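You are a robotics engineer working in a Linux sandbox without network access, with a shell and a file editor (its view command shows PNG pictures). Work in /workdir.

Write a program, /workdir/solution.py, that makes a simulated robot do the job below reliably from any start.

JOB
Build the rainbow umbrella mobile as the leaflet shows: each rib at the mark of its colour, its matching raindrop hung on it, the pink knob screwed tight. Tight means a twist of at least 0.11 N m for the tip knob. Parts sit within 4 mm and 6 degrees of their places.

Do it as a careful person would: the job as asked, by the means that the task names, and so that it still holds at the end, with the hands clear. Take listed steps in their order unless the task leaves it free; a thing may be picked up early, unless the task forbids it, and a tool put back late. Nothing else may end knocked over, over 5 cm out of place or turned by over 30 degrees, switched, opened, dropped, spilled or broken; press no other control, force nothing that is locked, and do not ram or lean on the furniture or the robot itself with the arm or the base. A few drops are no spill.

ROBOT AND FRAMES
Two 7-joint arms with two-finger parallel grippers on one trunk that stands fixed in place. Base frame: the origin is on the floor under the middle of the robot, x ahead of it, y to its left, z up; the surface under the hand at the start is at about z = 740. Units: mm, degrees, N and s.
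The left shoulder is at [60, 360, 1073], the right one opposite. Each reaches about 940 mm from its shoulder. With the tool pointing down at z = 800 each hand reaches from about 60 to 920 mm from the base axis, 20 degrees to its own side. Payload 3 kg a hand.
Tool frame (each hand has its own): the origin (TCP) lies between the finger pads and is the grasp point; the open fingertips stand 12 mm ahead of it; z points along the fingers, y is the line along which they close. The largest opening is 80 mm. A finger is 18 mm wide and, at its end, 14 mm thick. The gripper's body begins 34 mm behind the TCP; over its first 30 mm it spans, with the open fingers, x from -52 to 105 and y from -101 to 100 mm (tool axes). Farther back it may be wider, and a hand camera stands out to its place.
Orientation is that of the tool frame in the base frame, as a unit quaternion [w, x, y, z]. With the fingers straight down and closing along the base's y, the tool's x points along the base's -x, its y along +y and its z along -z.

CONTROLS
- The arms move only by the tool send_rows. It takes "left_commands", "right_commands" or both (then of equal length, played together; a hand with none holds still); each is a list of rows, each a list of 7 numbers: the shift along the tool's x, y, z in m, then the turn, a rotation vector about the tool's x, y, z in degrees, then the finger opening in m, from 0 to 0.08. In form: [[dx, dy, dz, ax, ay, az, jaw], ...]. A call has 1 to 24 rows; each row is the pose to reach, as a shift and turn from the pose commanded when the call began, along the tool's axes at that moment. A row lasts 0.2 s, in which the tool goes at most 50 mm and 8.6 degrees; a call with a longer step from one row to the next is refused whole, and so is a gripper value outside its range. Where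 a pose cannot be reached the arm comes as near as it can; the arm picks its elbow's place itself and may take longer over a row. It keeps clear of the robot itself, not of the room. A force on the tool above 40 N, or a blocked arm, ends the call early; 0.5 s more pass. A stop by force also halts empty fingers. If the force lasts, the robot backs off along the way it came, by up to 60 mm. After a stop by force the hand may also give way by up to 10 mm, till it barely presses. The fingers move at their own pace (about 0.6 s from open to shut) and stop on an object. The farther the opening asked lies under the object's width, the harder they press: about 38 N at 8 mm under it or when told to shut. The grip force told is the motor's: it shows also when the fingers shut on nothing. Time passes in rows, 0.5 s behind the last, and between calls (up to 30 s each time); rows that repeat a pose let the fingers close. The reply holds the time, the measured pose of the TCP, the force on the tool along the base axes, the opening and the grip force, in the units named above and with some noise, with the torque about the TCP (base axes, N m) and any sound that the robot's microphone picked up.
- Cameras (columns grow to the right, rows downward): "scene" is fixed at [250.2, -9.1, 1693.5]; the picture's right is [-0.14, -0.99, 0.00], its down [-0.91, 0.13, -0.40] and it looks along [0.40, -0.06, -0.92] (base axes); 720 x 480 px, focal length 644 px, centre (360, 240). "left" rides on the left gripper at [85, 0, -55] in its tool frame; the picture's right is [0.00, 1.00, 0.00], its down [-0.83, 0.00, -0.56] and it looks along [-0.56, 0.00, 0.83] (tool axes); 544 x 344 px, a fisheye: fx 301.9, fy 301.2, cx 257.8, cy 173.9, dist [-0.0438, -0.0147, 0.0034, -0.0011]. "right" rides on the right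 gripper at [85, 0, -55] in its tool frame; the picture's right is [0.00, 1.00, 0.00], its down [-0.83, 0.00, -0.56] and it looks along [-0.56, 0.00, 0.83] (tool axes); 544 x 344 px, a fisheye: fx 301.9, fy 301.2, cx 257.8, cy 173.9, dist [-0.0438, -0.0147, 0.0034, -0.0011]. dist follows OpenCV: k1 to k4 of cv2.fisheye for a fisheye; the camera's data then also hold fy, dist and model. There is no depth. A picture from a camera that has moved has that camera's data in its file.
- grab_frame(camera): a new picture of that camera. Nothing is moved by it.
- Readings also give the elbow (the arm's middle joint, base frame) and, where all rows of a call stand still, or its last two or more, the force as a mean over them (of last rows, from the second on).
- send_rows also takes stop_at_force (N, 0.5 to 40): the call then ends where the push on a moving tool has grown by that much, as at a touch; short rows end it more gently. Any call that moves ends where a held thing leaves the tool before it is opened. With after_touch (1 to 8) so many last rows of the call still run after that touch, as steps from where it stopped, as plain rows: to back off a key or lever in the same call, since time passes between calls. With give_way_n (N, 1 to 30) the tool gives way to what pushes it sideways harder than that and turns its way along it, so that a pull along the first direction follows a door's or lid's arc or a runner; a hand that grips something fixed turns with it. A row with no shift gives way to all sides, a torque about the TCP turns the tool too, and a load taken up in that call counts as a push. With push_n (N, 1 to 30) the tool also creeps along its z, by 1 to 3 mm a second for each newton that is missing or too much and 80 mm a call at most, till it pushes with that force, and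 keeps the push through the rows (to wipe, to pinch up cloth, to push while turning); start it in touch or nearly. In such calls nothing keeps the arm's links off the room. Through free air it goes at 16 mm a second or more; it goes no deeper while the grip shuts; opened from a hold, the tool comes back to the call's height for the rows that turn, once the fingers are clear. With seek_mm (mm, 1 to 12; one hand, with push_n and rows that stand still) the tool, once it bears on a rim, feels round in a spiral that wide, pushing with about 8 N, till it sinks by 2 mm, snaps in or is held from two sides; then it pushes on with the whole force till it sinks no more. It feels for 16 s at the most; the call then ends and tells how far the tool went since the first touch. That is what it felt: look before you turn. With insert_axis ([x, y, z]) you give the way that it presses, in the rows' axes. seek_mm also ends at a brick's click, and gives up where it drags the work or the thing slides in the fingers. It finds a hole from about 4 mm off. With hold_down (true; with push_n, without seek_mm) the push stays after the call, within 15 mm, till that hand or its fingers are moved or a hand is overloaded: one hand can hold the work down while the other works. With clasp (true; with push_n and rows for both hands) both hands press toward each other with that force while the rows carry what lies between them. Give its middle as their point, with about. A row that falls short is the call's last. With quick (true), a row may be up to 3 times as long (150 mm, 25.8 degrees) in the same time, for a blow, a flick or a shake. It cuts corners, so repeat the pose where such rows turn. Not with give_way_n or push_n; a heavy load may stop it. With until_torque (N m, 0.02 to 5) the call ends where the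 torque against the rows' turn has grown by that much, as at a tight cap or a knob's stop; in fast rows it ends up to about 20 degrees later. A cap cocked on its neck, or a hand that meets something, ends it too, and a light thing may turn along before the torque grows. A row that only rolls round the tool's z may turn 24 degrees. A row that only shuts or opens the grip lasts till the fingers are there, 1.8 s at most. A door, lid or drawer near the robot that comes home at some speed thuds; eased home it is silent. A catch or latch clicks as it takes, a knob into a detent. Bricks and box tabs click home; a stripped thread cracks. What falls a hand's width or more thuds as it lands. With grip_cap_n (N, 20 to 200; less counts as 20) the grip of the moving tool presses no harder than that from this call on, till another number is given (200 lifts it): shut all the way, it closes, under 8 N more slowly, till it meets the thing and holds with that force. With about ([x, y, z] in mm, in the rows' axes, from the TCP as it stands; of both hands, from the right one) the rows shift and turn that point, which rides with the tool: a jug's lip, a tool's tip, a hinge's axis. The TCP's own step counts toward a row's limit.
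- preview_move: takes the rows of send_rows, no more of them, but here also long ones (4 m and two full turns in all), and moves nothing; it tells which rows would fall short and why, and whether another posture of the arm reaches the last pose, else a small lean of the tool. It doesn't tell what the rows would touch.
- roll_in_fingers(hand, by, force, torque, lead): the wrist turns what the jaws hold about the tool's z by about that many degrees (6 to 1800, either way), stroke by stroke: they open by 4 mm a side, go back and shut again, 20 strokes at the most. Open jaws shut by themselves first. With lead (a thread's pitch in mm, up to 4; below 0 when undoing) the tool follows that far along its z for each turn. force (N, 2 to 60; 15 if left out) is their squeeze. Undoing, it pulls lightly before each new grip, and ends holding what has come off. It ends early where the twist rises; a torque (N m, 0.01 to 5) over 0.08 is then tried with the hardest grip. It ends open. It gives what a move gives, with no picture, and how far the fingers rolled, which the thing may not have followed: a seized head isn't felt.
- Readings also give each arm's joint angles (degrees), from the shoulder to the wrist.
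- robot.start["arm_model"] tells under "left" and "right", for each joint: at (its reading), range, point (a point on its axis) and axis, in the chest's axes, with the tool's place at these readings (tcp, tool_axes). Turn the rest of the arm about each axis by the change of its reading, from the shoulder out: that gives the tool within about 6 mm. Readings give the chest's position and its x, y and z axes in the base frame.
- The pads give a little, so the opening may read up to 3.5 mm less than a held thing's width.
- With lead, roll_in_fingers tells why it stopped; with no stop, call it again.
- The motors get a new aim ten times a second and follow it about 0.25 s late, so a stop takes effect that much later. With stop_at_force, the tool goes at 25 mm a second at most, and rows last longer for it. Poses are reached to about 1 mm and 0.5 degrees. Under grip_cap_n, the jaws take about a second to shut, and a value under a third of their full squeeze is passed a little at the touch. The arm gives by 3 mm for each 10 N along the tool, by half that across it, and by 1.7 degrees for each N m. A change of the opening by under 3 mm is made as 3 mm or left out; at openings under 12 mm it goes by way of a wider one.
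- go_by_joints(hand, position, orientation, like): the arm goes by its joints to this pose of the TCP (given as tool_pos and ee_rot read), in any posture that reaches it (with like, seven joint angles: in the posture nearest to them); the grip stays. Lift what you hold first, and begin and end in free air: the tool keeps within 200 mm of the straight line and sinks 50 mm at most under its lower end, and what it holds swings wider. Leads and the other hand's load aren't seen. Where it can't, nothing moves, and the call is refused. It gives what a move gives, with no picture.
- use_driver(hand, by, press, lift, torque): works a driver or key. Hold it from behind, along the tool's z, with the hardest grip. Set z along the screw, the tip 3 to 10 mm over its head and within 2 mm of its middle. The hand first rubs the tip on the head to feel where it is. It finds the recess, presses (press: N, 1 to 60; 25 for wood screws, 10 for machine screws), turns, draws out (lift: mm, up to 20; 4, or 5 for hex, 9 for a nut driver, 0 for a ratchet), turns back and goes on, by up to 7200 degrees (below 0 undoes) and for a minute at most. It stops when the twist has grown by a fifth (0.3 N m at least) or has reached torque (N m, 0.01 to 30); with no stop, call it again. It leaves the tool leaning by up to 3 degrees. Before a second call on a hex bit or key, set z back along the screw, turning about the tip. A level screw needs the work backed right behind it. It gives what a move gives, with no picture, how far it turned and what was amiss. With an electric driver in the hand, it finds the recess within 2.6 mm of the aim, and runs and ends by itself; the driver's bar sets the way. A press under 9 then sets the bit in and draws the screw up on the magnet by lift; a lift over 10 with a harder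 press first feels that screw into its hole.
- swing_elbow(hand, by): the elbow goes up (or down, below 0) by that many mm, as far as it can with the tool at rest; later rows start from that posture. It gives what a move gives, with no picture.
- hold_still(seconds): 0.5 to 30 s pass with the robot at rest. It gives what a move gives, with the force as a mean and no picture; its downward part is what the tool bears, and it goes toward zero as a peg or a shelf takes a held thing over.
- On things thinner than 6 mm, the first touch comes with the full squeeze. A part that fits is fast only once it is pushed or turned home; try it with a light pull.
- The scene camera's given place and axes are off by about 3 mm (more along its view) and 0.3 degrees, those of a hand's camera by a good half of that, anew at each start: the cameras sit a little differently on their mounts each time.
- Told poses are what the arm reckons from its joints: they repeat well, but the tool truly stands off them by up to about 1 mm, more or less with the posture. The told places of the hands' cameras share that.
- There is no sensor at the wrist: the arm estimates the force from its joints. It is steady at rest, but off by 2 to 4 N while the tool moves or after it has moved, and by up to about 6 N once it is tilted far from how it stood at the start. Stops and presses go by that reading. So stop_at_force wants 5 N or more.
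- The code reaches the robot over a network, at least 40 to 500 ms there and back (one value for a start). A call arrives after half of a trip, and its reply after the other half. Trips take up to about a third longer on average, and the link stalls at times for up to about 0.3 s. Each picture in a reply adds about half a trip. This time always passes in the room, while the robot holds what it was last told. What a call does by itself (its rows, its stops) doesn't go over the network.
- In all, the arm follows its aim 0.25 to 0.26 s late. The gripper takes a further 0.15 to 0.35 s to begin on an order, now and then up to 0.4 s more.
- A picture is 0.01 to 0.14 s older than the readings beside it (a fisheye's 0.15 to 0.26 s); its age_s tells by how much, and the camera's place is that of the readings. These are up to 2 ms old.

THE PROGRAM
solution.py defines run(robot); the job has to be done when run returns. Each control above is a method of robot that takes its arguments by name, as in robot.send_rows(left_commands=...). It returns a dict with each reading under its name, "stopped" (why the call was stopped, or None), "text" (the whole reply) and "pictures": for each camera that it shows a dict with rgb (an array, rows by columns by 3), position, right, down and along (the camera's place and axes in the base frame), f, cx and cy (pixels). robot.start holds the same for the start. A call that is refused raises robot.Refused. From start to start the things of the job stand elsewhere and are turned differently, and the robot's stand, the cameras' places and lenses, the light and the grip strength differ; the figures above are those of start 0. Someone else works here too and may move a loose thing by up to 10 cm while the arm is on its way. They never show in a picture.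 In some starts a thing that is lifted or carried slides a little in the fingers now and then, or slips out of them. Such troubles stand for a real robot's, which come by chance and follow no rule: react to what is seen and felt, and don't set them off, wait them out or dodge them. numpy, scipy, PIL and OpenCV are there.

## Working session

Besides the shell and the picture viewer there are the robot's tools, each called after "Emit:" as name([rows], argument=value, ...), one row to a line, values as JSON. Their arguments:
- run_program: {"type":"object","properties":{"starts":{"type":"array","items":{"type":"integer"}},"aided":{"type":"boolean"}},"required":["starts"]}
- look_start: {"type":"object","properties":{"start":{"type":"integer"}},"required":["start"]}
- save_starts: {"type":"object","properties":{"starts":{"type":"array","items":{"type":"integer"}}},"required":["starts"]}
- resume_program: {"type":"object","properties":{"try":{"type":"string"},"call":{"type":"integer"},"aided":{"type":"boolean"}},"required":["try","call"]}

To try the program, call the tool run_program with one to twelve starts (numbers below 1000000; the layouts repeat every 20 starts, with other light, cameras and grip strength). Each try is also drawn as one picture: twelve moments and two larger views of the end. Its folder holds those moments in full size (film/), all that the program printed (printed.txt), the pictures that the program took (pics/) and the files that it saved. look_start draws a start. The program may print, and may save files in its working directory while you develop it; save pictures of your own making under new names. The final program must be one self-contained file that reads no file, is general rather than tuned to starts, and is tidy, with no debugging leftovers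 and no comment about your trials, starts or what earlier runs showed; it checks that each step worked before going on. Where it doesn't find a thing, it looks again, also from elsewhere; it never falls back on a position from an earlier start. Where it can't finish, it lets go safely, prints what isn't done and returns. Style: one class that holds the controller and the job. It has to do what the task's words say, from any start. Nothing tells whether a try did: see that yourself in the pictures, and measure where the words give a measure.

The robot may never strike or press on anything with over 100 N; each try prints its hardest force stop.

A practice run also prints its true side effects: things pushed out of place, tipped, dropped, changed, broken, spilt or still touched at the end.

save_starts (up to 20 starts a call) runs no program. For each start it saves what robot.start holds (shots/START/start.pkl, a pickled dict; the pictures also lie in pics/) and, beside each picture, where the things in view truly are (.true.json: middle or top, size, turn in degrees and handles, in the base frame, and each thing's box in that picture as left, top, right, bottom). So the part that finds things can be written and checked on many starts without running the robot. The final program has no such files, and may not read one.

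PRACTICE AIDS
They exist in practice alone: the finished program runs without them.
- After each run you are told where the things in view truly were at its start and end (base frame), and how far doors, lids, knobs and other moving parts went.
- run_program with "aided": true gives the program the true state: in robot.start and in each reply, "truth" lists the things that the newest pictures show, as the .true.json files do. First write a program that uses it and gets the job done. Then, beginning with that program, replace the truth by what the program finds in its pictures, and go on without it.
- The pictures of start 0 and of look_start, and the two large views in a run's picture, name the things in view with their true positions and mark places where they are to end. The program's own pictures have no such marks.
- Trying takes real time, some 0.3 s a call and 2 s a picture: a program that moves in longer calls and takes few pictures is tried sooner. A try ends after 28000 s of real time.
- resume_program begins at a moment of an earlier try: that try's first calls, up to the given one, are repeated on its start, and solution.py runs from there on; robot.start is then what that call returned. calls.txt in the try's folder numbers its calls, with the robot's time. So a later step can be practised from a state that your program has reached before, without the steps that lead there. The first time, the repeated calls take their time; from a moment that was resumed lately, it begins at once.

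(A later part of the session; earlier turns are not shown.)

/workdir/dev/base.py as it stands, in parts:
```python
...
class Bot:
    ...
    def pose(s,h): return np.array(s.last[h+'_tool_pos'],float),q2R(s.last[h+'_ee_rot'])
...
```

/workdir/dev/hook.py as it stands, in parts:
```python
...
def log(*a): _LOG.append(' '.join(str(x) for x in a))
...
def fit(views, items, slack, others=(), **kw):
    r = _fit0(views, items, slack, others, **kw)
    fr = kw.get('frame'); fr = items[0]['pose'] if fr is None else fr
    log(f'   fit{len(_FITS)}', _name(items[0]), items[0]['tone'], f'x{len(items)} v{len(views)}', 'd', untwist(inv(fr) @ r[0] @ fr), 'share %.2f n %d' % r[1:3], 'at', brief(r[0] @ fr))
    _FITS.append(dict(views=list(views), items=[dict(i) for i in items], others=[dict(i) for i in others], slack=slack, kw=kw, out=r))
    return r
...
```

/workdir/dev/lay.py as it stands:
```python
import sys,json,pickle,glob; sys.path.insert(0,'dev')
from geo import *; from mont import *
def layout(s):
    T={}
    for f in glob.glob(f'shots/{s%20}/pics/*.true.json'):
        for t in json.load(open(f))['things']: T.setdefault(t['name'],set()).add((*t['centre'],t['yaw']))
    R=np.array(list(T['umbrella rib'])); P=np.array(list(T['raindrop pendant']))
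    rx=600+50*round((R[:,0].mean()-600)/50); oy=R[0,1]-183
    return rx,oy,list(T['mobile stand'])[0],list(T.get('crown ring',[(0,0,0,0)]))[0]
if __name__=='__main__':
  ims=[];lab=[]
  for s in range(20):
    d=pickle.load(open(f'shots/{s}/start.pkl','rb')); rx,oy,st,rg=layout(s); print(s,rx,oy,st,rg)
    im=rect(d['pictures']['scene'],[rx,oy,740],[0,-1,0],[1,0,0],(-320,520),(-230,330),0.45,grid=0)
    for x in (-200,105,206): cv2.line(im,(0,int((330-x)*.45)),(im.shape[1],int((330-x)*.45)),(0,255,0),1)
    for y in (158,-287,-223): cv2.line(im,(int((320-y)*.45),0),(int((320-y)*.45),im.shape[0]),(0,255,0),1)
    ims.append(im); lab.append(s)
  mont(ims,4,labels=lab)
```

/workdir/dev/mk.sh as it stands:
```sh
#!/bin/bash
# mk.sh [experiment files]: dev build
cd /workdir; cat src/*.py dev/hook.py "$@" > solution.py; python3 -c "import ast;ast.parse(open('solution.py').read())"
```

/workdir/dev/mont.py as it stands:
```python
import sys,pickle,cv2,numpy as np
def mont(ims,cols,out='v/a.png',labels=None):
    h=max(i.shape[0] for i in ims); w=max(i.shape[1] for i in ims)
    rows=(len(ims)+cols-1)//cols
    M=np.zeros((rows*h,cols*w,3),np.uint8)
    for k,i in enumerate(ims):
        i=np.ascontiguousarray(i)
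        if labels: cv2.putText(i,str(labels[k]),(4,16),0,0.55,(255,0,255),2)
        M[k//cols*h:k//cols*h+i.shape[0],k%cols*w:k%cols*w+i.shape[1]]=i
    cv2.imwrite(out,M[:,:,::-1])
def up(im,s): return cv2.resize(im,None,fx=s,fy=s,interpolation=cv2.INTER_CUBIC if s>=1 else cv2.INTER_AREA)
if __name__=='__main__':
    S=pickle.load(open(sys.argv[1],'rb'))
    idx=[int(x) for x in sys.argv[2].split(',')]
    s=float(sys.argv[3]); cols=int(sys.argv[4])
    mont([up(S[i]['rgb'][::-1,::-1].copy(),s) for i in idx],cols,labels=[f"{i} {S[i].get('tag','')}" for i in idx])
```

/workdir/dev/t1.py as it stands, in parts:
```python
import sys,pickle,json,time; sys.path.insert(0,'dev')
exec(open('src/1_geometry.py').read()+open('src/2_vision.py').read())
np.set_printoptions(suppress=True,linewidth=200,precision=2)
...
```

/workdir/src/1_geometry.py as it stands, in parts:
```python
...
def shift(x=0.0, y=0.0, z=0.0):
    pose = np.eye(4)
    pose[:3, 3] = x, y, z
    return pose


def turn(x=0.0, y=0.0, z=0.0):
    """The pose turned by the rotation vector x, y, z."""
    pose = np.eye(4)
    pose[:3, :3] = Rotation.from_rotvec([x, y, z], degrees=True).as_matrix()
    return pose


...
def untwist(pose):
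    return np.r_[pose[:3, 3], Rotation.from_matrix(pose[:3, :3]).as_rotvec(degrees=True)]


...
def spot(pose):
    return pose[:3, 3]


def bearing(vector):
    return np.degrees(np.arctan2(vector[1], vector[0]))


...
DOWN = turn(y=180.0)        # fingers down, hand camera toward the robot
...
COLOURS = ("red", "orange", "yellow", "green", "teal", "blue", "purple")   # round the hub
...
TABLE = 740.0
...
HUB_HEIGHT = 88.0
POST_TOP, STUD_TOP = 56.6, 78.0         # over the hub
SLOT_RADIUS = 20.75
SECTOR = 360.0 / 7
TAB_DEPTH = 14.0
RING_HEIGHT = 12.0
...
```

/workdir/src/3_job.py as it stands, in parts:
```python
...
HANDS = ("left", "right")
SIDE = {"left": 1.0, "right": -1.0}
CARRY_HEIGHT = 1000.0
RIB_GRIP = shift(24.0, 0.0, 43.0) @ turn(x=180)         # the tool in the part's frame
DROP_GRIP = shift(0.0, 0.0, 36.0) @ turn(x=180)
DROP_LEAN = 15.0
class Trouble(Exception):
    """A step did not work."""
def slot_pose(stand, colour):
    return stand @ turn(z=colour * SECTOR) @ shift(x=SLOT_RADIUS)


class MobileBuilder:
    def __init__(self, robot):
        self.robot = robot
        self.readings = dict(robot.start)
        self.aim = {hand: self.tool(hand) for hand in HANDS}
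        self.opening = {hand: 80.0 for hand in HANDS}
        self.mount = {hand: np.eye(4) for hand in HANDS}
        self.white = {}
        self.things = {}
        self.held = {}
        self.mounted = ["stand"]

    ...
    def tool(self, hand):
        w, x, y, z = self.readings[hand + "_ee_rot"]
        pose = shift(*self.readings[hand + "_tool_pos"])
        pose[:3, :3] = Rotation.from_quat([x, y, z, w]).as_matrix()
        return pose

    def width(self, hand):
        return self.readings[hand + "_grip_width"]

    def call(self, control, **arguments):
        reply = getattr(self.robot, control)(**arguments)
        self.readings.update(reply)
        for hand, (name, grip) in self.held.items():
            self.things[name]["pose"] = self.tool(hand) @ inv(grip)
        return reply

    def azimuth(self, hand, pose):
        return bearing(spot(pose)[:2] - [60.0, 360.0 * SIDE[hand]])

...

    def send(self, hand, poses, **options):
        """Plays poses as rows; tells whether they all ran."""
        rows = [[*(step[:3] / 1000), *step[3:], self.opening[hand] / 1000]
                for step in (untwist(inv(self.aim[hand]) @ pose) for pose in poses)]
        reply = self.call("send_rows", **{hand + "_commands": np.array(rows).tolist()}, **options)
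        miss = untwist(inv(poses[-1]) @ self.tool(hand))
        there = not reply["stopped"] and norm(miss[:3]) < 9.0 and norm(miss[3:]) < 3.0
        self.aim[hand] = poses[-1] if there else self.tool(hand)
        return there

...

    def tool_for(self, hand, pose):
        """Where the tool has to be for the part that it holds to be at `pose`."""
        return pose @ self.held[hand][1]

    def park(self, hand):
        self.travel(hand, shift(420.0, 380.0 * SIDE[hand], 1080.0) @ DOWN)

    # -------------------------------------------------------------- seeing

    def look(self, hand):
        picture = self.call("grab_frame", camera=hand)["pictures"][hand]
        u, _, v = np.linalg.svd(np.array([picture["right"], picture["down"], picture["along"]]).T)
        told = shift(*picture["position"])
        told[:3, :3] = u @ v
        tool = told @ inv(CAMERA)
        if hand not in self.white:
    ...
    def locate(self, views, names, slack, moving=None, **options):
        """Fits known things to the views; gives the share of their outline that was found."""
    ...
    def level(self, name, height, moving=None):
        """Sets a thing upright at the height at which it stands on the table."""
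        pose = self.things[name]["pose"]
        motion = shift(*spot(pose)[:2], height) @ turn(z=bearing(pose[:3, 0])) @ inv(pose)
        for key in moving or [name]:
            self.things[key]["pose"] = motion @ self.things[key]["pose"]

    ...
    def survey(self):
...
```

```bash
cd /workdir && python3 dev/lay.py 2>/dev/null | head -20; python3 - <<'E'
import re
s=open('src/3_job.py').read()
a=s.index('    def send(self'); b=s.index('    # -------------------------------------------------------------- seeing')
new='''    def send(self, hand, poses, start=None, **options):
        """Plays poses as rows; tells whether they all ran."""
        start = self.tool(hand) if start is None else start
        rows = [[*(step[:3] / 1000), *step[3:], self.opening[hand] / 1000]
                for step in (untwist(inv(start) @ pose) for pose in poses)]
        reply = self.call("send_rows", **{hand + "_commands": np.array(rows).tolist()}, **options)
        miss = untwist(inv(poses[-1]) @ self.tool(hand))
        return not reply["stopped"] and norm(miss[:3]) < 10.0 and norm(miss[3:]) < 3.0

    def leg(self, hand, start, goal, speed):
        """The poses of a straight move that eases in and out."""
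        swing = self.yaw(hand, goal) - self.yaw(hand, start)
        tilt = untwist(inv(start) @ turn(z=-swing) @ goal)[3:]
        way = spot(goal) - spot(start)
        count = int(max(norm(way) / (0.2 * speed), (abs(swing) + norm(tilt)) / 8.2) + 2.0)
        pace = np.minimum(np.minimum(np.arange(1, count + 1), np.arange(count, 0, -1)) / 2.0, 1.0)
        return [shift(*(spot(start) + part * way)) @ turn(z=part * swing) @ shift(*-spot(start))
                @ start @ turn(*(part * tilt)) for part in np.cumsum(pace) / pace.sum()]

    def move(self, hand, *goals, speed=220.0, **options):
        """Goes through the goals on straight ways; tells whether the hand got there."""
        poses = [self.tool(hand)]
        for goal in goals:
            poses += self.leg(hand, poses[-1], goal, speed)
        poses.append(poses[-1])
        for chunk in np.array_split(np.arange(1, len(poses)), int(np.ceil((len(poses) - 1) / 21))):
            if not self.send(hand, [poses[k] for k in chunk], poses[chunk[0] - 1], **options):
                return False
        return True

    def go(self, hand, *goals, **options):
        if not self.move(hand, *goals, **options):
            raise Trouble(f"the {hand} hand did not get where it should")

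    def settle(self, hand, goal, speed=60.0):
        """Goes to a pose in free air and makes up for what the arm falls short."""
        for _ in range(3):
            self.go(hand, goal, speed=speed)
            if norm((spot(self.tool(hand)) - spot(goal)) * [1.0, 1.0, 0.3]) < 0.35:
                break

    def travel(self, hand, goal):
        """Up, across and down."""
        ends = [shift(z=CARRY_HEIGHT - pose[2, 3]) @ pose for pose in (self.tool(hand), goal)
                if pose[2, 3] < CARRY_HEIGHT - 3]
        self.go(hand, *ends, goal)

    def set_fingers(self, hand, opening, **options):
        self.opening[hand] = opening
        self.send(hand, [self.tool(hand)] * 2, **options)

    def grip(self, hand, name):
        self.set_fingers(hand, 0.0)
        self.held[hand] = name, inv(self.things[name]["pose"]) @ self.tool(hand)

    def release(self, hand, opening):
        self.held.pop(hand, None)
        self.set_fingers(hand, opening)

    def tool_for(self, hand, pose):
        """Where the tool has to be for the part that it holds to be at `pose`."""
        return pose @ self.held[hand][1]

    def park(self, hand):
        self.travel(hand, shift(340.0, 400.0 * SIDE[hand], 1130.0) @ DOWN)

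'''
s=s[:a]+new+s[b:]
s=s.replace("        self.aim = {hand: self.tool(hand) for hand in HANDS}\n","")
s=s.replace("shift(24.0, 0.0, 43.0)","shift(16.0, 0.0, 49.0)")
open('src/3_job.py','w').write(s)
g=open('src/1_geometry.py').read()
g=g.replace("SLOT_RADIUS = 20.75","SLOT_RADIUS = 21.0").replace("POST_TOP, STUD_TOP = 56.6, 78.0","POST_TOP, STUD_TOP = 57.5, 79.0")
open('src/1_geometry.py','w').write(g)
E
cat > dev/x2.py <<'E'
def experiment(robot):
    b=MobileBuilder(robot)
    b.survey()
    T=b.things
    def stand(v,names=('stand',)):
        b.level('stand',828,b.mounted)
        return b.locate([v],list(names),[3,3,.7,.2,.2,2],moving=b.mounted)
    def up(h,z): return shift(z=z)@b.tool(h)
    rack=T['rib rack']['pose']; mid=(spot(rack)[1]+spot(T['raindrop rack']['pose'])[1])/2-2.5
    site=shift(np.clip(spot(rack)[0]-70,500,585),mid,828)
    def pick_round(h,name,gz,op):
        def at(): return shift(*spot(T[name]['pose']))@shift(z=gz)@DOWN
        b.level(name,TABLE); b.opening[h]=op
        b.travel(h,shift(z=60)@at()); v=b.look(h)
        b.level(name,TABLE); b.locate([v],[name],[3,3,.7,.1,.1,.1],reaches=(10,6,4,2,2)); b.level(name,TABLE)
        b.go(h,at(),speed=25,stop_at_force=10); b.grip(h,name)
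    ROUND={'ring':(15,60),'knob':(17,50)}
    h='left'
    for name,y in (('knob',160),('ring',240)):
        if norm(spot(T[name]['pose'])[:2]-spot(site)[:2])<175:
            log('===== aside',name)
            pick_round(h,name,*ROUND[name])
            G=shift(spot(rack)[0]-160,mid+y,TABLE)@turn(z=bearing(T[name]['pose'][:3,0]))
            b.travel(h,b.tool_for(h,shift(z=15)@G)); b.look(h)
            b.move(h,b.tool_for(h,shift(z=-1)@G),speed=15,stop_at_force=8); b.release(h,ROUND[name][1]); T[name]['pose']=G
    b.level('stand',828)
    POST=shift(z=50)@DOWN
    def post(): return shift(*spot(T['stand']['pose']))@POST
    b.opening[h]=50; b.travel(h,shift(z=70)@post()); stand(b.look(h))
    b.go(h,post(),speed=80); b.grip(h,'stand')
    psi=b.azimuth(h,site)
    yaw=bearing(T['stand']['pose'][:3,0]); d=(302+psi+SECTOR/2-yaw+SECTOR/2)%SECTOR-SECTOR/2
    G=site@turn(z=yaw+d); log('turn stand by',d,'move',spot(G)-spot(T['stand']['pose']))
    b.go(h,up(h,6),b.tool_for(h,shift(z=6)@G),b.tool_for(h,shift(z=-1)@G),speed=50)
    b.release(h,50); b.go(h,up(h,70)); stand(b.look(h))
    for k in range(7):
      try:
        name=COLOURS[k]+' rib'; log('=====',name)
        b.opening[h]=16
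        b.travel(h,shift(z=45)@T[name]['pose']@RIB_GRIP)
        v=b.look(h)
        ribs=[c+' rib' for c in COLOURS[k:]]
        b.locate([v],ribs,[2,2,1,.1,.1,.5],frame=T[name]['pose'])
        b.locate([v],[name],[.5,.5,.3,1,1,1],reaches=(3,2,2))
        b.go(h,T[name]['pose']@RIB_GRIP,speed=25,stop_at_force=10)
        b.grip(h,name)
        b.go(h,up(h,30),speed=60)
        b.look(h)
        b.travel(h,b.tool_for(h,slot_pose(T['stand']['pose'],k)@shift(0,8,40)))
        stand(b.look(h))
        S=slot_pose(T['stand']['pose'],k)
        b.settle(h,b.tool_for(h,S@shift(z=TAB_DEPTH+4)))
        log('  track',untwist(inv(S)@T[name]['pose']))
        ok=b.move(h,b.tool_for(h,S@shift(z=-2.5)),speed=8,stop_at_force=8)
        log('  seat',ok,untwist(inv(S)@T[name]['pose']))
        if untwist(inv(S)@T[name]['pose'])[2]>10:
            b.send(h,[b.tool(h)]*4,push_n=12,seek_mm=4)
            log('  seek',untwist(inv(S)@T[name]['pose']))
        b.release(h,16)
        b.mounted.append(name); T[name]['pose']=slot_pose(T['stand']['pose'],k)
        b.go(h,up(h,45),speed=80)
        v=b.look(h); stand(v)
        fit([v],[T[name]],[1,1,1,3,3,3],[t for n,t in T.items() if n!=name])
      except Trouble as e:
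        log('TROUBLE',e); b.release(h,16); b.move(h,up(h,50),speed=50)
    for name,seat in (('ring',58),('knob',58+RING_HEIGHT)):
        log('=====',name)
        h2='left' if spot(T[name]['pose'])[1]>mid-60 else 'right'
        if h2!=h: b.park(h); h=h2
        pick_round(h,name,*ROUND[name]); op=ROUND[name][1]
        b.go(h,up(h,40),speed=60)
        v=b.look(h)
        fit([v],[T[name]],[2,2,2,.1,.1,.1])
        def over(z): return shift(*spot(T['stand']['pose']))@shift(z=z)@turn(z=bearing(T[name]['pose'][:3,0]))
        b.travel(h,b.tool_for(h,over(STUD_TOP+40))); stand(b.look(h),b.mounted)
        b.settle(h,b.tool_for(h,over(STUD_TOP+5))); b.look(h)
        ok=b.move(h,b.tool_for(h,over(seat-2.5)),speed=6,stop_at_force=8)
        log('  seat',ok,untwist(inv(over(seat))@T[name]['pose']))
        b.look(h)
        if name=='knob':
            for i in range(4):
                b.call('roll_in_fingers',hand=h,by=720,force=15,torque=0.16,lead=2.0); b.opening[h]=b.width(h)
                log(b.readings['text'])
                b.look(h)
                if 'twist' in b.readings['text'] or b.readings['stopped']: break
        b.release(h,op); b.mounted.append(name); T[name]['pose']=over(seat)
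        b.go(h,up(h,60),speed=80); stand(b.look(h),b.mounted)
    if h=='left': b.park(h)
    h='right'
    for k in range(7):
      try:
        name=COLOURS[k]+' raindrop'; log('=====',name)
        b.opening[h]=16
        b.travel(h,shift(z=45)@T[name]['pose']@DROP_GRIP)
        v=b.look(h)
        drops=[c+' raindrop' for c in COLOURS[k:]]
        b.locate([v],drops,[2,2,1,.1,.1,.5],frame=T[name]['pose'])
        b.locate([v],[name],[.5,.5,.3,1,1,1],reaches=(3,2,2))
        b.go(h,T[name]['pose']@DROP_GRIP,speed=25,stop_at_force=10)
        b.grip(h,name)
        b.go(h,up(h,30),speed=60)
        b.look(h)
        rib=T[COLOURS[k]+' rib']
        def hook(x,z,s,lean=DROP_LEAN): return b.tool_for(h,rib['pose']@shift(x,0,z)@turn(y=lean)@turn(z=s))
        s=min((-90,90),key=lambda s:abs(b.yaw(h,hook(100,4,s))-b.azimuth(h,hook(100,4,s))-57))
        b.travel(h,hook(110,4.3,s)); v=b.look(h)
        stand(v,[n for n in b.mounted if 'rain' not in n])
        b.locate([v],[COLOURS[k]+' rib'],[.5,.5,.3,1,1,1],reaches=(3,2,2))
        b.settle(h,hook(99,4.3,s),speed=20); b.look(h)
        ok=b.move(h,hook(80.6,4.3,s),speed=8,stop_at_force=5); b.look(h)
        b.go(h,hook(80.6,-1,s),speed=10)
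        b.release(h,12); b.set_fingers(h,22)
        b.mounted.append(name); T[name]['pose']=rib['pose']@shift(80.6,0,-2)@turn(z=s)
        b.go(h,b.tool(h)@shift(z=-40),speed=60)
        v=b.look(h)
        fit([v],[T[name]],[2,2,2,5,5,5],[t for n,t in T.items() if n!=name])
      except Trouble as e:
        log('TROUBLE',e); b.release(h,16); b.move(h,up(h,50),speed=50)
    b.park(h)
E
dev/mk.sh dev/x2.py
```

```text
0 600 0.0 (576.0, -27.0, 824.0, 145.0) (430.0, -223.0, 746.0, -35.0)
1 600 0.0 (661.0, -86.0, 824.0, 44.0) (567.0, 61.0, 746.0, 117.0)
2 650 -100.0 (694.0, -203.0, 824.0, -7.0) (623.0, -30.0, 746.0, -62.0)
3 650 0.0 (729.0, -33.0, 824.0, 63.0) (520.0, 54.0, 746.0, -22.0)
4 550 -50.0 (531.0, -134.0, 824.0, -175.0) (412.0, 1.0, 746.0, -65.0)
5 600 0.0 (622.0, -4.0, 824.0, -161.0) (760.0, 34.0, 746.0, 20.0)
6 600 0.0 (696.0, -31.0, 824.0, 31.0) (470.0, -44.0, 746.0, 167.0)
7 700 -50.0 (665.0, -96.0, 824.0, 156.0) (538.0, -11.0, 746.0, 65.0)
8 600 0.0 (625.0, -15.0, 824.0, 160.0) (758.0, -37.0, 746.0, 47.0)
9 650 0.0 (647.0, -72.0, 824.0, 136.0) (797.0, 50.0, 746.0, -55.0)
10 600 0.0 (548.0, -39.0, 824.0, -90.0) (717.0, -6.0, 746.0, 170.0)
11 600 0.0 (556.0, -75.0, 824.0, 172.0) (627.0, 65.0, 746.0, -19.0)
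12 650 -50.0 (712.0, -132.0, 824.0, 129.0) (687.0, 16.0, 746.0, 177.0)
13 600 0.0 (628.0, -20.0, 824.0, -137.0) (469.0, -105.0, 746.0, 127.0)
14 650 -100.0 (689.0, -94.0, 824.0, -5.0) (802.0, -105.0, 746.0, 159.0)
15 600 0.0 (657.0, -74.0, 824.0, 6.0) (538.0, -47.0, 746.0, -62.0)
16 650 -100.0 (754.0, -96.0, 824.0, -39.0) (484.0, 7.0, 746.0, 149.0)
17 650 -100.0 (741.0, -150.0, 824.0, 129.0) (567.0, -41.0, 746.0, 124.0)
18 600 0.0 (598.0, -37.0, 824.0, 115.0) (445.0, -251.0, 746.0, -168.0)
19 600 0.0 (648.0, -16.0, 824.0, 94.0) (433.0, -221.0, 746.0, 72.0)
```

Emit:
run_program(starts=[11,7])

```text
start 11: the program ran to its end; ended at 51 s after 22 calls; force stops 0; side effects: mobile rib purple is still touched; picture: runs/009_start11/film.png
truly, at the start (base frame, mm): mobile stand middle [556.0, -75.0, 824.0], turned 172.0 degrees; umbrella rib middle [495.0, 183.0, 779.0], turned 90.0 degrees; raindrop pendant middle [600.0, -287.0, 784.0], turned -90.0 degrees; umbrella rib middle [600.0, 183.0, 779.0], turned 90.0 degrees; raindrop pendant middle [664.0, -287.0, 784.0], turned -90.0 degrees; umbrella rib middle [705.0, 183.0, 779.0], turned 90.0 degrees; raindrop pendant middle [504.0, -223.0, 784.0], turned -90.0 degrees; umbrella rib middle [565.0, 183.0, 779.0], turned 90.0 degrees; raindrop pendant middle [568.0, -223.0, 784.0], turned -90.0 degrees; umbrella rib middle [670.0, 183.0, 779.0], turned 90.0 degrees; raindrop pendant middle [632.0, -223.0, 784.0], turned -90.0 degrees; umbrella rib middle [530.0, 183.0, 779.0], turned 90.0 degrees; raindrop pendant middle [696.0, -223.0, 784.0], turned -90.0 degrees; umbrella rib middle [635.0, 183.0, 779.0], turned 90.0 degrees; raindrop pendant middle [536.0, -287.0, 784.0], turned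 -90.0 degrees; crown ring middle [627.0, 65.0, 746.0], turned -19.0 degrees
truly, at the end (base frame, mm): mobile stand middle [556.0, -75.0, 824.0], turned 172.0 degrees; umbrella rib middle [495.0, 183.0, 779.0], turned 90.0 degrees; raindrop pendant middle [600.0, -287.0, 784.0], turned -90.0 degrees; umbrella rib middle [600.0, 183.0, 779.0], turned 90.0 degrees; raindrop pendant middle [664.0, -287.0, 784.0], turned -90.0 degrees; umbrella rib middle [705.0, 183.0, 779.0], turned 90.0 degrees; raindrop pendant middle [504.0, -223.0, 784.0], turned -90.0 degrees; umbrella rib middle [565.0, 183.0, 779.0], turned 90.0 degrees; raindrop pendant middle [568.0, -223.0, 784.0], turned -90.0 degrees; umbrella rib middle [670.0, 183.0, 779.0], turned 90.0 degrees; raindrop pendant middle [632.0, -223.0, 784.0], turned -90.0 degrees; umbrella rib middle [530.0, 183.0, 779.0], turned 90.0 degrees; raindrop pendant middle [696.0, -223.0, 784.0], turned -90.0 degrees; umbrella rib middle [635.0, 184.0, 780.0], turned 90.0 degrees; raindrop pendant middle [536.0, -287.0, 784.0], turned -90.0 degrees; crown ring middle [627.0, 65.0, 746.0], turned -19.0 degrees
         ~~~~~~~~~~~~~~~~~~~~~~~~~~~~~~~~~~~~~~^^^^^^^^^^^^^^^^^^^^
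  File "solution.py", line 785, in experiment
    pick_round(h,name,*ROUND[name])
    ~~~~~~~~~~^^^^^^^^^^^^^^^^^^^^^
  File "solution.py", line 779, in pick_round
    b.go(h,at(),speed=25,stop_at_force=10); b.grip(h,name)
    ~~~~^^^^^^^^^^^^^^^^^^^^^^^^^^^^^^^^^^
  File "solution.py", line 585, in go
    raise Trouble(f"the {hand} hand did not get where it should")
<run_path>.Trouble: the left hand did not get where it should

start 7: the program ran to its end; ended at 775 s after 317 calls; force stops 0; side effects: mobile drop teal on the floor; mobile drop blue on the floor; picture: runs/009_start7/film.png
truly, at the start (base frame, mm): mobile stand middle [665.0, -96.0, 824.0], turned 156.0 degrees; umbrella rib middle [595.0, 133.0, 779.0], turned 90.0 degrees; raindrop pendant middle [700.0, -337.0, 784.0], turned -90.0 degrees; umbrella rib middle [700.0, 133.0, 779.0], turned 90.0 degrees; raindrop pendant middle [764.0, -337.0, 784.0], turned -90.0 degrees; umbrella rib middle [805.0, 133.0, 779.0], turned 90.0 degrees; raindrop pendant middle [604.0, -273.0, 784.0], turned -90.0 degrees; umbrella rib middle [665.0, 133.0, 779.0], turned 90.0 degrees; raindrop pendant middle [668.0, -273.0, 784.0], turned -90.0 degrees; umbrella rib middle [770.0, 133.0, 779.0], turned 90.0 degrees; raindrop pendant middle [732.0, -273.0, 784.0], turned -90.0 degrees; umbrella rib middle [630.0, 133.0, 779.0], turned 90.0 degrees; raindrop pendant middle [796.0, -273.0, 784.0], turned -90.0 degrees; umbrella rib middle [735.0, 133.0, 779.0], turned 90.0 degrees; raindrop pendant middle [636.0, -337.0, 784.0], turned -90.0 degrees; crown ring middle [538.0, -11.0, 746.0], turned 65.0 degrees
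truly, at the end (base frame, mm): mobile stand middle [585.0, -85.0, 824.0], turned 157.0 degrees; umbrella rib middle [588.0, -147.0, 850.0], turned -87.0 degrees; raindrop pendant middle [639.0, -212.0, 752.0], turned -153.0 degrees; umbrella rib middle [635.0, -121.0, 850.0], turned -35.0 degrees; raindrop pendant middle [723.0, -116.0, 742.0], turned -97.0 degrees; umbrella rib middle [644.0, -68.0, 850.0], turned 16.0 degrees; raindrop pendant middle [703.0, -10.0, 742.0], turned -56.0 degrees; umbrella rib middle [609.0, -28.0, 849.0], turned 67.0 degrees; raindrop pendant middle [593.0, 42.0, 752.0], turned 0.0 degrees; umbrella rib middle [555.0, -31.0, 850.0], turned 119.0 degrees; raindrop pendant middle [373.0, -236.0, 2.0], turned 86.0 degrees; umbrella rib middle [523.0, -75.0, 850.0], turned 170.0 degrees; raindrop pendant middle [576.0, -70.0, 2.0], turned 123.0 degrees; umbrella rib middle [538.0, -126.0, 850.0], turned -138.0 degrees; raindrop pendant middle [499.0, -204.0, 742.0], turned -68.0 degrees; crown ring middle [585.0, -84.0, 892.0], turned 51.0 degrees
```

```bash
cd /workdir; ls runs
```

```text
002_start0
003_start0
004_start0
004_start20
004_start40
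005_start1
005_start2
005_start3
005_start4
005_start5
005_start6
005_start7
005_start8
006_start0
007_start0
008_start0
009_start11
009_start7
```

View /workdir/runs/009_start7/film.png

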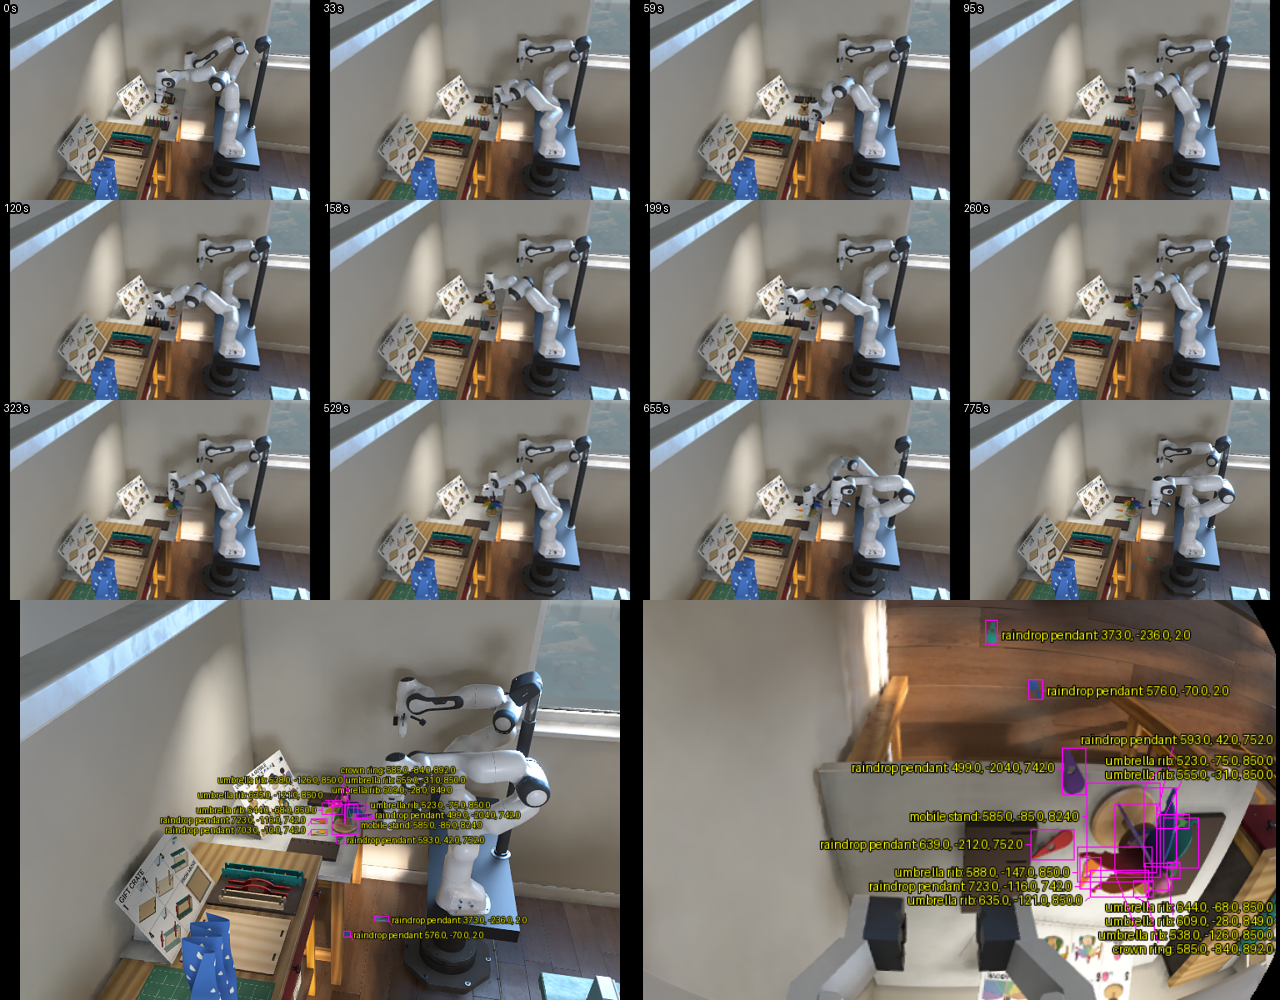

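```bash
cd /workdir; tail -n 22 runs/009_start11/log.txt | cut -c1-200; echo; grep -n "=====\|seat\|track\|seek\|TROUB\|turn stand" runs/009_start7/log.txt | cut -c1-160
```

```text
#17 picture left
#18 send l 8 {'stop_at_force': 8} p [440.6 121.3 757.3] F [0.6 0.8 0.8] w 24.8 t 40.8 STOP stopped in row 8 (left hand): the force on the tool changed by as much as was asked; the commanded pose now l
#19 send l 2  p [440.5 121.3 757.3] F [0.6 0.4 0.5] w 49.9 t 42.4 
===== aside ring
#20 send l 20  p [627.8  64.7 814.9] F [0.7 0.1 1. ] w 59.8 t 47.1 
#21 picture left
   fit20 ring 8 x1 v1 d [-2.35  0.36  0.66  0.   -0.   -0.  ] share 0.64 n 41 at [625.4  64.8 740.7  -0.   -0.    0. ]
#22 send l 14 {'stop_at_force': 10} p [626.9  63.8 780.4] F [ 0.5 -1.   1.5] w 59.8 t 50.4 STOP stopped in row 11 (left hand): the force on the tool changed by as much as was asked; the commanded pose
Traceback (most recent call last):
  File "solution.py", line 761, in run
    try: (globals().get('experiment') or _run0)(Spy(robot, replay))
         ~~~~~~~~~~~~~~~~~~~~~~~~~~~~~~~~~~~~~~^^^^^^^^^^^^^^^^^^^^
  File "solution.py", line 785, in experiment
    pick_round(h,name,*ROUND[name])
    ~~~~~~~~~~^^^^^^^^^^^^^^^^^^^^^
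  File "solution.py", line 779, in pick_round
    b.go(h,at(),speed=25,stop_at_force=10); b.grip(h,name)
    ~~~~^^^^^^^^^^^^^^^^^^^^^^^^^^^^^^^^^^
  File "solution.py", line 585, in go
    raise Trouble(f"the {hand} hand did not get where it should")
<run_path>.Trouble: the left hand did not get where it should


30:===== aside knob
40:===== aside ring
55:turn stand by 15.402481876062431 move [-79.19   8.26  -0.  ]
61:===== red rib
76:  track [ 0.47 -0.2  17.87 -0.13 -0.18 -0.17]
78:  seat True [-0.4   0.79 -1.47  0.15  0.02  0.15]
84:===== orange rib
100:  track [-0.24  0.25 18.07  0.41 -0.05  0.12]
102:  seat True [-0.34 -0.21 -1.35 -0.04 -0.14  0.12]
108:===== yellow rib
124:  track [ 0.01  0.37 18.76 -0.02  0.3  -0.08]
126:  seat True [ 0.04 -0.04 -1.35  0.11 -0.09 -0.08]
132:===== green rib
145:  track [-0.08 -0.03 17.66 -0.2   0.29 -0.06]
147:  seat True [-0.73 -0.08 -1.36 -0.09 -0.11 -0.06]
153:===== teal rib
166:  track [ 0.04 -0.12 18.77 -0.05  0.25  0.27]
168:  seat True [-0.7  -0.08 -1.02  0.06  0.3  -0.13]
174:===== blue rib
188:  track [-0.13 -0.68 18.52 -0.36 -0.03  0.38]
190:  seat False [-0.41 -0.36 12.32 -0.36 -0.03  0.38]
191:#119 send l 4 {'push_n': 12, 'seek_mm': 4} p [547.5 -90.7 873.6] F [2.4 7.6 8.3] w 3.9 t 260.3 
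193:  seek [-0.92 -0.89 -3.18 -0.46  0.32  0.95]
199:===== purple rib
216:  track [-0.32 -0.07 18.12  0.09 -0.15  0.21]
218:  seat True [-0.71  0.24 -1.41 -0.1   0.48 -0.31]
224:===== ring
240:  seat False [-0.18  0.03 21.14  0.    0.    0.  ]
246:===== knob
263:  seat False [ 0.16  0.15 10.23 -0.   -0.11 -0.  ]
375:===== red raindrop
399:===== orange raindrop
425:===== yellow raindrop
450:===== green raindrop
476:===== teal raindrop
501:===== blue raindrop
526:===== purple raindrop
```

```bash
cd /workdir; sed -n '224,285p' runs/009_start7/log.txt | cut -c1-420; echo ...;  sed -n '365,424p' runs/009_start7/log.txt | cut -c1-200
```

```text
===== ring
#140 send l 18  p [539.3 151.9 814.4] F [-0.1  0.3 -0.7] w 60.2 t 301.6 
#141 picture left
   fit58 ring 8 x1 v1 d [ 0.33 -0.34  1.13 -0.   -0.   -0.  ] share 0.78 n 50 at [539.5 151.9 741.1  -0.   -0.   -0. ]
#142 send l 14 {'stop_at_force': 10} p [539.4 152.  755.1] F [-0.3  1.1  1.1] w 60.2 t 305.5 
#143 send l 2  p [539.5 152.5 755. ] F [-0.3  1.1  1.1] w 36.4 t 307.6 
#144 send l 6  p [539.4 152.4 794.3] F [-0.7  1.8 -0.7] w 36.4 t 309.6 
#145 picture left
   fit59 ring 8 x1 v1 d [-1.04  0.29  1.28 -0.    0.   -0.  ] share 0.72 n 44 at [538.4 152.1 780.6  -0.    0.   -0. ]
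#146 send l 16  p [585.4 -85.6 963. ] F [ 0.2  0.6 -1.1] w 36.4 t 313.9 
#147 picture left
   fit60 stand None x8 v1 d [-0.4   0.   -1.54 -0.28  0.46  0.11] share 0.69 n 618 at [585.6 -85.7 826.5 -71.4   0.5  -0.3]
#148 send l 6  p [586.3 -85.2 925.1] F [ 0.  -0.2  0.3] w 36.4 t 316.4 
#149 send l 3  p [585.5 -84.9 926.1] F [-0.3 -0.3 -0.1] w 36.4 t 317.7 
#150 picture left
#151 send l 14 {'stop_at_force': 8} p [585.4 -85.  920.6] F [-0.6  0.4  0.4] w 35.7 t 320.8 STOP stopped in row 10 (left hand): the force on the tool changed by as much as was asked; the commanded pose now lies on the row's line, as far along as the tool got
  seat False [-0.18  0.03 21.14  0.    0.    0.  ]
#152 picture left
#153 send l 2  p [585.5 -84.9 920.9] F [-0.6  0.4  0.4] w 59.6 t 322.7 
#154 send l 6  p [585.1 -85.2 980.8] F [ 0.4  0.8 -1.1] w 59.6 t 324.6 
#155 picture left
   fit61 stand None x9 v1 d [-0.08 -0.27 -1.43 -0.23  0.28 -0.04] share 0.75 n 662 at [585.3 -85.7 826.6 -71.5   0.3  -0.2]
===== knob
#156 send l 14  p [539.2  73.2 817.3] F [-1.2  1.1  0.2] w 49.7 t 328.8 
#157 picture left
   fit62 knob 7 x1 v1 d [ 0.39 -2.1  -0.31 -0.   -0.    0.  ] share 0.73 n 57 at [539.6  70.1 739.7   0.   -0.   -0. ]
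#158 send l 15 {'stop_at_force': 10} p [539.8  69.7 756.3] F [ 0.6  1.7 -0.4] w 49.7 t 332.9 
#159 send l 2  p [539.8  69.8 756.4] F [ 0.3  1.8 -0.2] w 25.2 t 334.5 
#160 send l 6  p [540.2  70.1 796.3] F [ 0.7  1.5 -1.3] w 25.2 t 336.5 
#161 picture left
   fit63 knob 7 x1 v1 d [ 3.38 -0.35 -2.53 -0.    0.    0.  ] share 0.86 n 49 at [543.3  70.1 777.4   0.    0.1  -0. ]
#162 send l 14  p [584.7 -86.5 962.4] F [-0.4  2.5  0.3] w 25.2 t 340.4 
#163 picture left
   fit64 stand None x9 v1 d [ 0.73 -1.17 -1.53 -0.14  0.2   1.97] share 0.74 n 645 at [584.4 -86.7 826.5 -69.5   0.2  -0.1]
#164 send l 5  p [585.4 -86.3 926.3] F [ 0.1  1.4 -0.2] w 25.2 t 342.8 
#165 send l 3  p [584.6 -87.7 927.6] F [ 0.3  1.5 -0.5] w 25.2 t 344.1 
#166 send l 3  p [584.4 -87.5 926.5] F [ 0.4  1.4 -0.2] w 25.2 t 345.5 
#167 picture left
#168 send l 16 {'stop_at_force': 8} p [584.8 -86.9 923.1] F [ 0.1  1.2 -0.5] w 25.2 t 348.5 STOP stopped in row 9 (left hand): the force on the tool changed by as much as was asked; the commanded pose now lies on the row's line, as far along as the tool got
  seat False [ 0.16  0.15 10.23 -0.   -0.11 -0.  ]
#169 picture left
#170 roll l 0 {'hand': 'left', 'by': 720, 'force': 15, 'torque': 0.16, 'lead': 2.0} p [584.8 -86.9 922. ] F [-0.5  1.5  0. ] w 39.2 t 390.3 
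     text: clock: 390.3 | left_tool_pos: [584.8, -86.9, 922.0] | left_ee_rot: [-0.003, 1.0, -0.003, 0.004] | left_ft_force: [-0.5, 1.5, 0.0] | left_mean force: [-0.43, 1.62, -0.03] | left_moment: [0.02, 0.03, 0.07] | left_grip_width: 39.2 | left_grip_force: 0.1 | left_joint angles: [9.6, 40.3, 38.2, 91.9, -28.7, 57.8, -123.6] | left_elbow: [301.9, 267.1, 12
clock: 390.3
left_tool_pos: [584.8, -86.9, 922.0]
left_ee_rot: [-0.003, 1.0, -0.003, 0.004]
left_ft_force: [-0.5, 1.5, 0.0]
left_mean force: [-0.43, 1.62, -0.03]
left_moment: [0.02, 0.03, 0.07]
left_grip_width: 39.2
left_grip_force: 0.1
left_joint angles: [9.6, 40.3, 38.2, 91.9, -28.7, 57.8, -123.6]
left_elbow: [301.9, 267.1, 1272.1]
right_tool_pos: [339.6, -398.6, 1131.9]
right_ee_rot: [-0.003, 0.002, 1.0, -0.002]
right_ft_force: [0.2, 0.5, -0.3]
right_mean force: [0.1, 0.56, -0.29]
right_moment: [-0.13, 0.0, -0.02]
right_grip_width: 79.9
right_grip_force: 0.1
right_joint angles: [-4.4, -51.9, -2.5, 153.1, -2.3, 79.1, -5.3]
right_elbow: [-137.2, -348.0, 1333.0]
...
chest axes: [[1.0, 0.0, 0.0], [0.0, 1.0, 0.0], [0.0, 0.0, 1.0]]
fingers rolled: 279.0
strokes: 4
stopped: the twist at the wrist rose to the torque asked for
#177 picture left
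#178 send l 2  p [584.9 -85.4 920.4] F [ 0.   1.  -0.2] w 50.1 t 530.8 
#179 send l 6  p [584.7 -85.8 980.6] F [-0.1  1.3 -1.2] w 50.1 t 532.8 
#180 picture left
   fit65 stand None x10 v1 d [-2.93  0.81  0.04 -0.03 -0.03  0.73] share 0.10 n 87 at [584.2 -83.7 828.  -68.8  -0.   -0. ]
#181 send l 17  p [ 339.3  400.2 1130.3] F [-0.4  1.6 -0.8] w 50.1 t 537.5 
===== red raindrop
#182 send r 19  p [ 700.6 -336.7  866.5] F [0.3 1.  1.1] w 15.5 t 542.0 
#183 picture right
   fit66 raindrop 0 x7 v1 d [-0.87 -1.14  0.87  0.03 -0.07 -0.16] share 0.93 n 466 at [ 699.2 -336.6  786.6  -90.1   -0.1   -0. ]
   fit67 raindrop 0 x1 v1 d [-0.22  0.04  0.09  0.19 -0.63  0.  ] share 0.95 n 81 at [ 699.2 -336.4  786.7  -90.1   -0.7    0.2]
#184 send r 11 {'stop_at_force': 10} p [ 699.5 -336.8  823.6] F [ 0.5 -0.3  0.8] w 15.5 t 545.5 
#185 send r 2  p [ 699.4 -336.6  822.8] F [0.5 0.2 1. ] w 3.9 t 547.1 
#186 send r 5  p [ 698.5 -336.   853.1] F [ 1.   0.3 -2.3] w 3.9 t 548.9 
#187 picture right
#188 send r 12  p [ 660.3 -265.3  999.4] F [ 0.4 -1.4  0.1] w 3.9 t 552.4 
#189 send r 11  p [ 633.5 -218.9  866.8] F [ 0.8 -0.6 -0.7] w 3.9 t 555.4 
#190 picture right
   fit68 stand None x10 v1 d [-1.46  0.17 -0.13  0.03  0.03  0.85] share 0.11 n 61 at [584.1 -85.3 827.9 -68.7   0.    0. ]
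   fit69 rib 0 x1 v1 d [-0.04 -0.04  0.02  0.15 -0.12  0.05] share 0.00 n 0 at [ 591.7 -106.4  828.   -69.5   -0.1    0.2]
#191 send r 5  p [ 629.3 -208.2  867.3] F [-0.7 -1.6 -1.6] w 3.9 t 557.7 
#192 picture right
#193 send r 14 {'stop_at_force': 5} p [ 623.1 -191.6  866.6] F [ 0.9 -1.5 -0.6] w 3.9 t 561.6 
#194 picture right
#195 send r 5  p [ 622.4 -191.5  862.2] F [-0.1 -0.3  0.3] w 3.9 t 563.8 
#196 send r 2  p [ 622.4 -191.4  862.2] F [-0.1 -0.3  0.3] w 11.9 t 565.4 
#197 send r 2  p [ 622.4 -191.4  862.2] F [-0.2 -0.3  0.4] w 21.8 t 566.9 
#198 send r 6  p [ 625.5 -201.   900.8] F [-0.7  0.3 -2.5] w 21.8 t 568.9 
#199 picture right
   fit70 raindrop 0 x1 v1 d [ 0.  0.  0. -0.  0.  0.] share 0.00 n 0 at [ 620.  -181.9  826.  -159.5    0.     0. ]
===== orange raindrop
#200 send r 11  p [ 707.7 -280.7 1001. ] F [-1.1  0.7 -1. ] w 16.0 t 572.2 
#201 send r 11  p [ 764.2 -336.3  868.1] F [-0.5 -0.2 -0.1] w 16.0 t 575.1 
#202 picture right
   fit71 raindrop 1 x6 v1 d [ 0.05  0.12  0.32 -0.   -0.03 -0.01] share 0.89 n 392 at [ 763.3 -336.7  786.9  -90.1   -0.1   -0. ]
   fit72 raindrop 1 x1 v1 d [-0.14 -0.05  0.06  0.09 -0.41 -0.01] share 0.89 n 75 at [ 763.2 -336.6  786.9  -90.1   -0.5    0.1]
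#203 send r 12 {'stop_at_force': 10} p [ 762.6 -336.4  822.8] F [1.  0.5 0.1] w 16.0 t 578.8 
#204 send r 2  p [ 763.1 -336.4  823.2] F [ 2.2  0.1 -0.6] w 3.9 t 580.3 
#205 send r 5  p [ 763.1 -336.4  852.7] F [ 0.1  0.2 -1.7] w 3.9 t 582.0 
#206 picture right
#207 send r 17  p [ 718.2 -130.9  867.9] F [-0.7 -0.1 -0.7] w 3.9 t 586.6 
#208 picture right
   fit73 stand None x10 v1 d [ -0.89  -0.07  -0.2   -0.15  -0.06 -12.15] share 0.24 n 123 at [584.1 -85.9 827.8 -81.7  -0.1  -0.1]
   fit74 rib 1 x1 v1 d [-0.  0.  0.  0.  0. -0.] share 0.00 n 0 at [604.4 -93.3 828.  -18.1   0.    0. ]
#209 send r 5  p [ 707.8 -126.3  867.9] F [ 1.1 -2.  -1.1] w 3.9 t 589.0 
#210 send r 3  p [ 706.9 -127.1  866.9] F [ 0.7 -1.  -0.6] w 3.9 t 590.3 
#211 send r 3  p [ 706.8 -127.6  868.1] F [ 0.4 -0.5 -0.8] w 3.9 t 591.7 
#212 picture right
#213 send r 14 {'stop_at_force': 5} p [ 690.3 -120.5  867.7] F [ 1.4 -1.  -0.1] w 3.9 t 595.5 
#214 picture right
#215 send r 5  p [ 689.6 -121.7  861.4] F [ 0.  -0.7  0.5] w 3.9 t 597.6 
#216 send r 2  p [ 689.7 -121.6  861.5] F [0.3 0.4 0.3] w 11.9 t 599.2 
#217 send r 2  p [ 689.7 -121.6  861.4] F [0.3 0.4 0.4] w 21.8 t 600.7 
#218 send r 6  p [ 699.4 -124.6  900.3] F [-0.6 -0.1 -2.4] w 21.8 t 602.7 
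#219 picture right
   fit75 raindrop 1 x1 v1 d [ 0.  0.  0. -0.  0. -0.] share 0.00 n 0 at [ 681.  -118.3  826.  -108.1    0.     0. ]
```

```bash
cd /workdir; grep -n "^#17[0-6]\|^fingers rolled\|^strokes\|^stopped\|^left_moment\|^left_ee_rot" runs/009_start7/log.txt | cut -c1-200; python3 dev/rp.py pics 009_start7 145,150,152,155,161,167,169,171,173,175,177,180 3 1
```

```text
265:#170 roll l 0 {'hand': 'left', 'by': 720, 'force': 15, 'torque': 0.16, 'lead': 2.0} p [584.8 -86.9 922. ] F [-0.5  1.5  0. ] w 39.2 t 390.3 
269:left_ee_rot: [-0.003, 1.0, -0.003, 0.004]
272:left_moment: [0.02, 0.03, 0.07]
288:fingers rolled: 720.0
289:strokes: 5
290:#171 picture left
291:#172 roll l 0 {'hand': 'left', 'by': 720, 'force': 15, 'torque': 0.16, 'lead': 2.0} p [585.1 -86.9 921.7] F [ 0.6  0.8 -0.7] w 39.2 t 441.5 
295:left_ee_rot: [-0.006, 1.0, -0.003, 0.003]
298:left_moment: [0.01, -0.04, -0.17]
314:fingers rolled: 720.0
315:strokes: 5
316:#173 picture left
317:#174 roll l 0 {'hand': 'left', 'by': 720, 'force': 15, 'torque': 0.16, 'lead': 2.0} p [584.9 -86.8 920.9] F [ 0.5  0.7 -0.5] w 39.1 t 492.4 
321:left_ee_rot: [-0.01, 1.0, -0.006, 0.004]
324:left_moment: [0.01, -0.07, 0.12]
340:fingers rolled: 720.0
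341:strokes: 5
342:#175 picture left
343:#176 roll l 0 {'hand': 'left', 'by': 720, 'force': 15, 'torque': 0.16, 'lead': 2.0} p [584.8 -85.4 920.4] F [ 0.   0.9 -0.2] w 39.1 t 528.9 STOP the twist at the wrist rose to the torque asked for
347:left_ee_rot: [-0.003, 0.601, 0.799, 0.011]
350:left_moment: [-0.05, 0.07, 0.12]
366:fingers rolled: 279.0
367:strokes: 4
368:stopped: the twist at the wrist rose to the torque asked for
```

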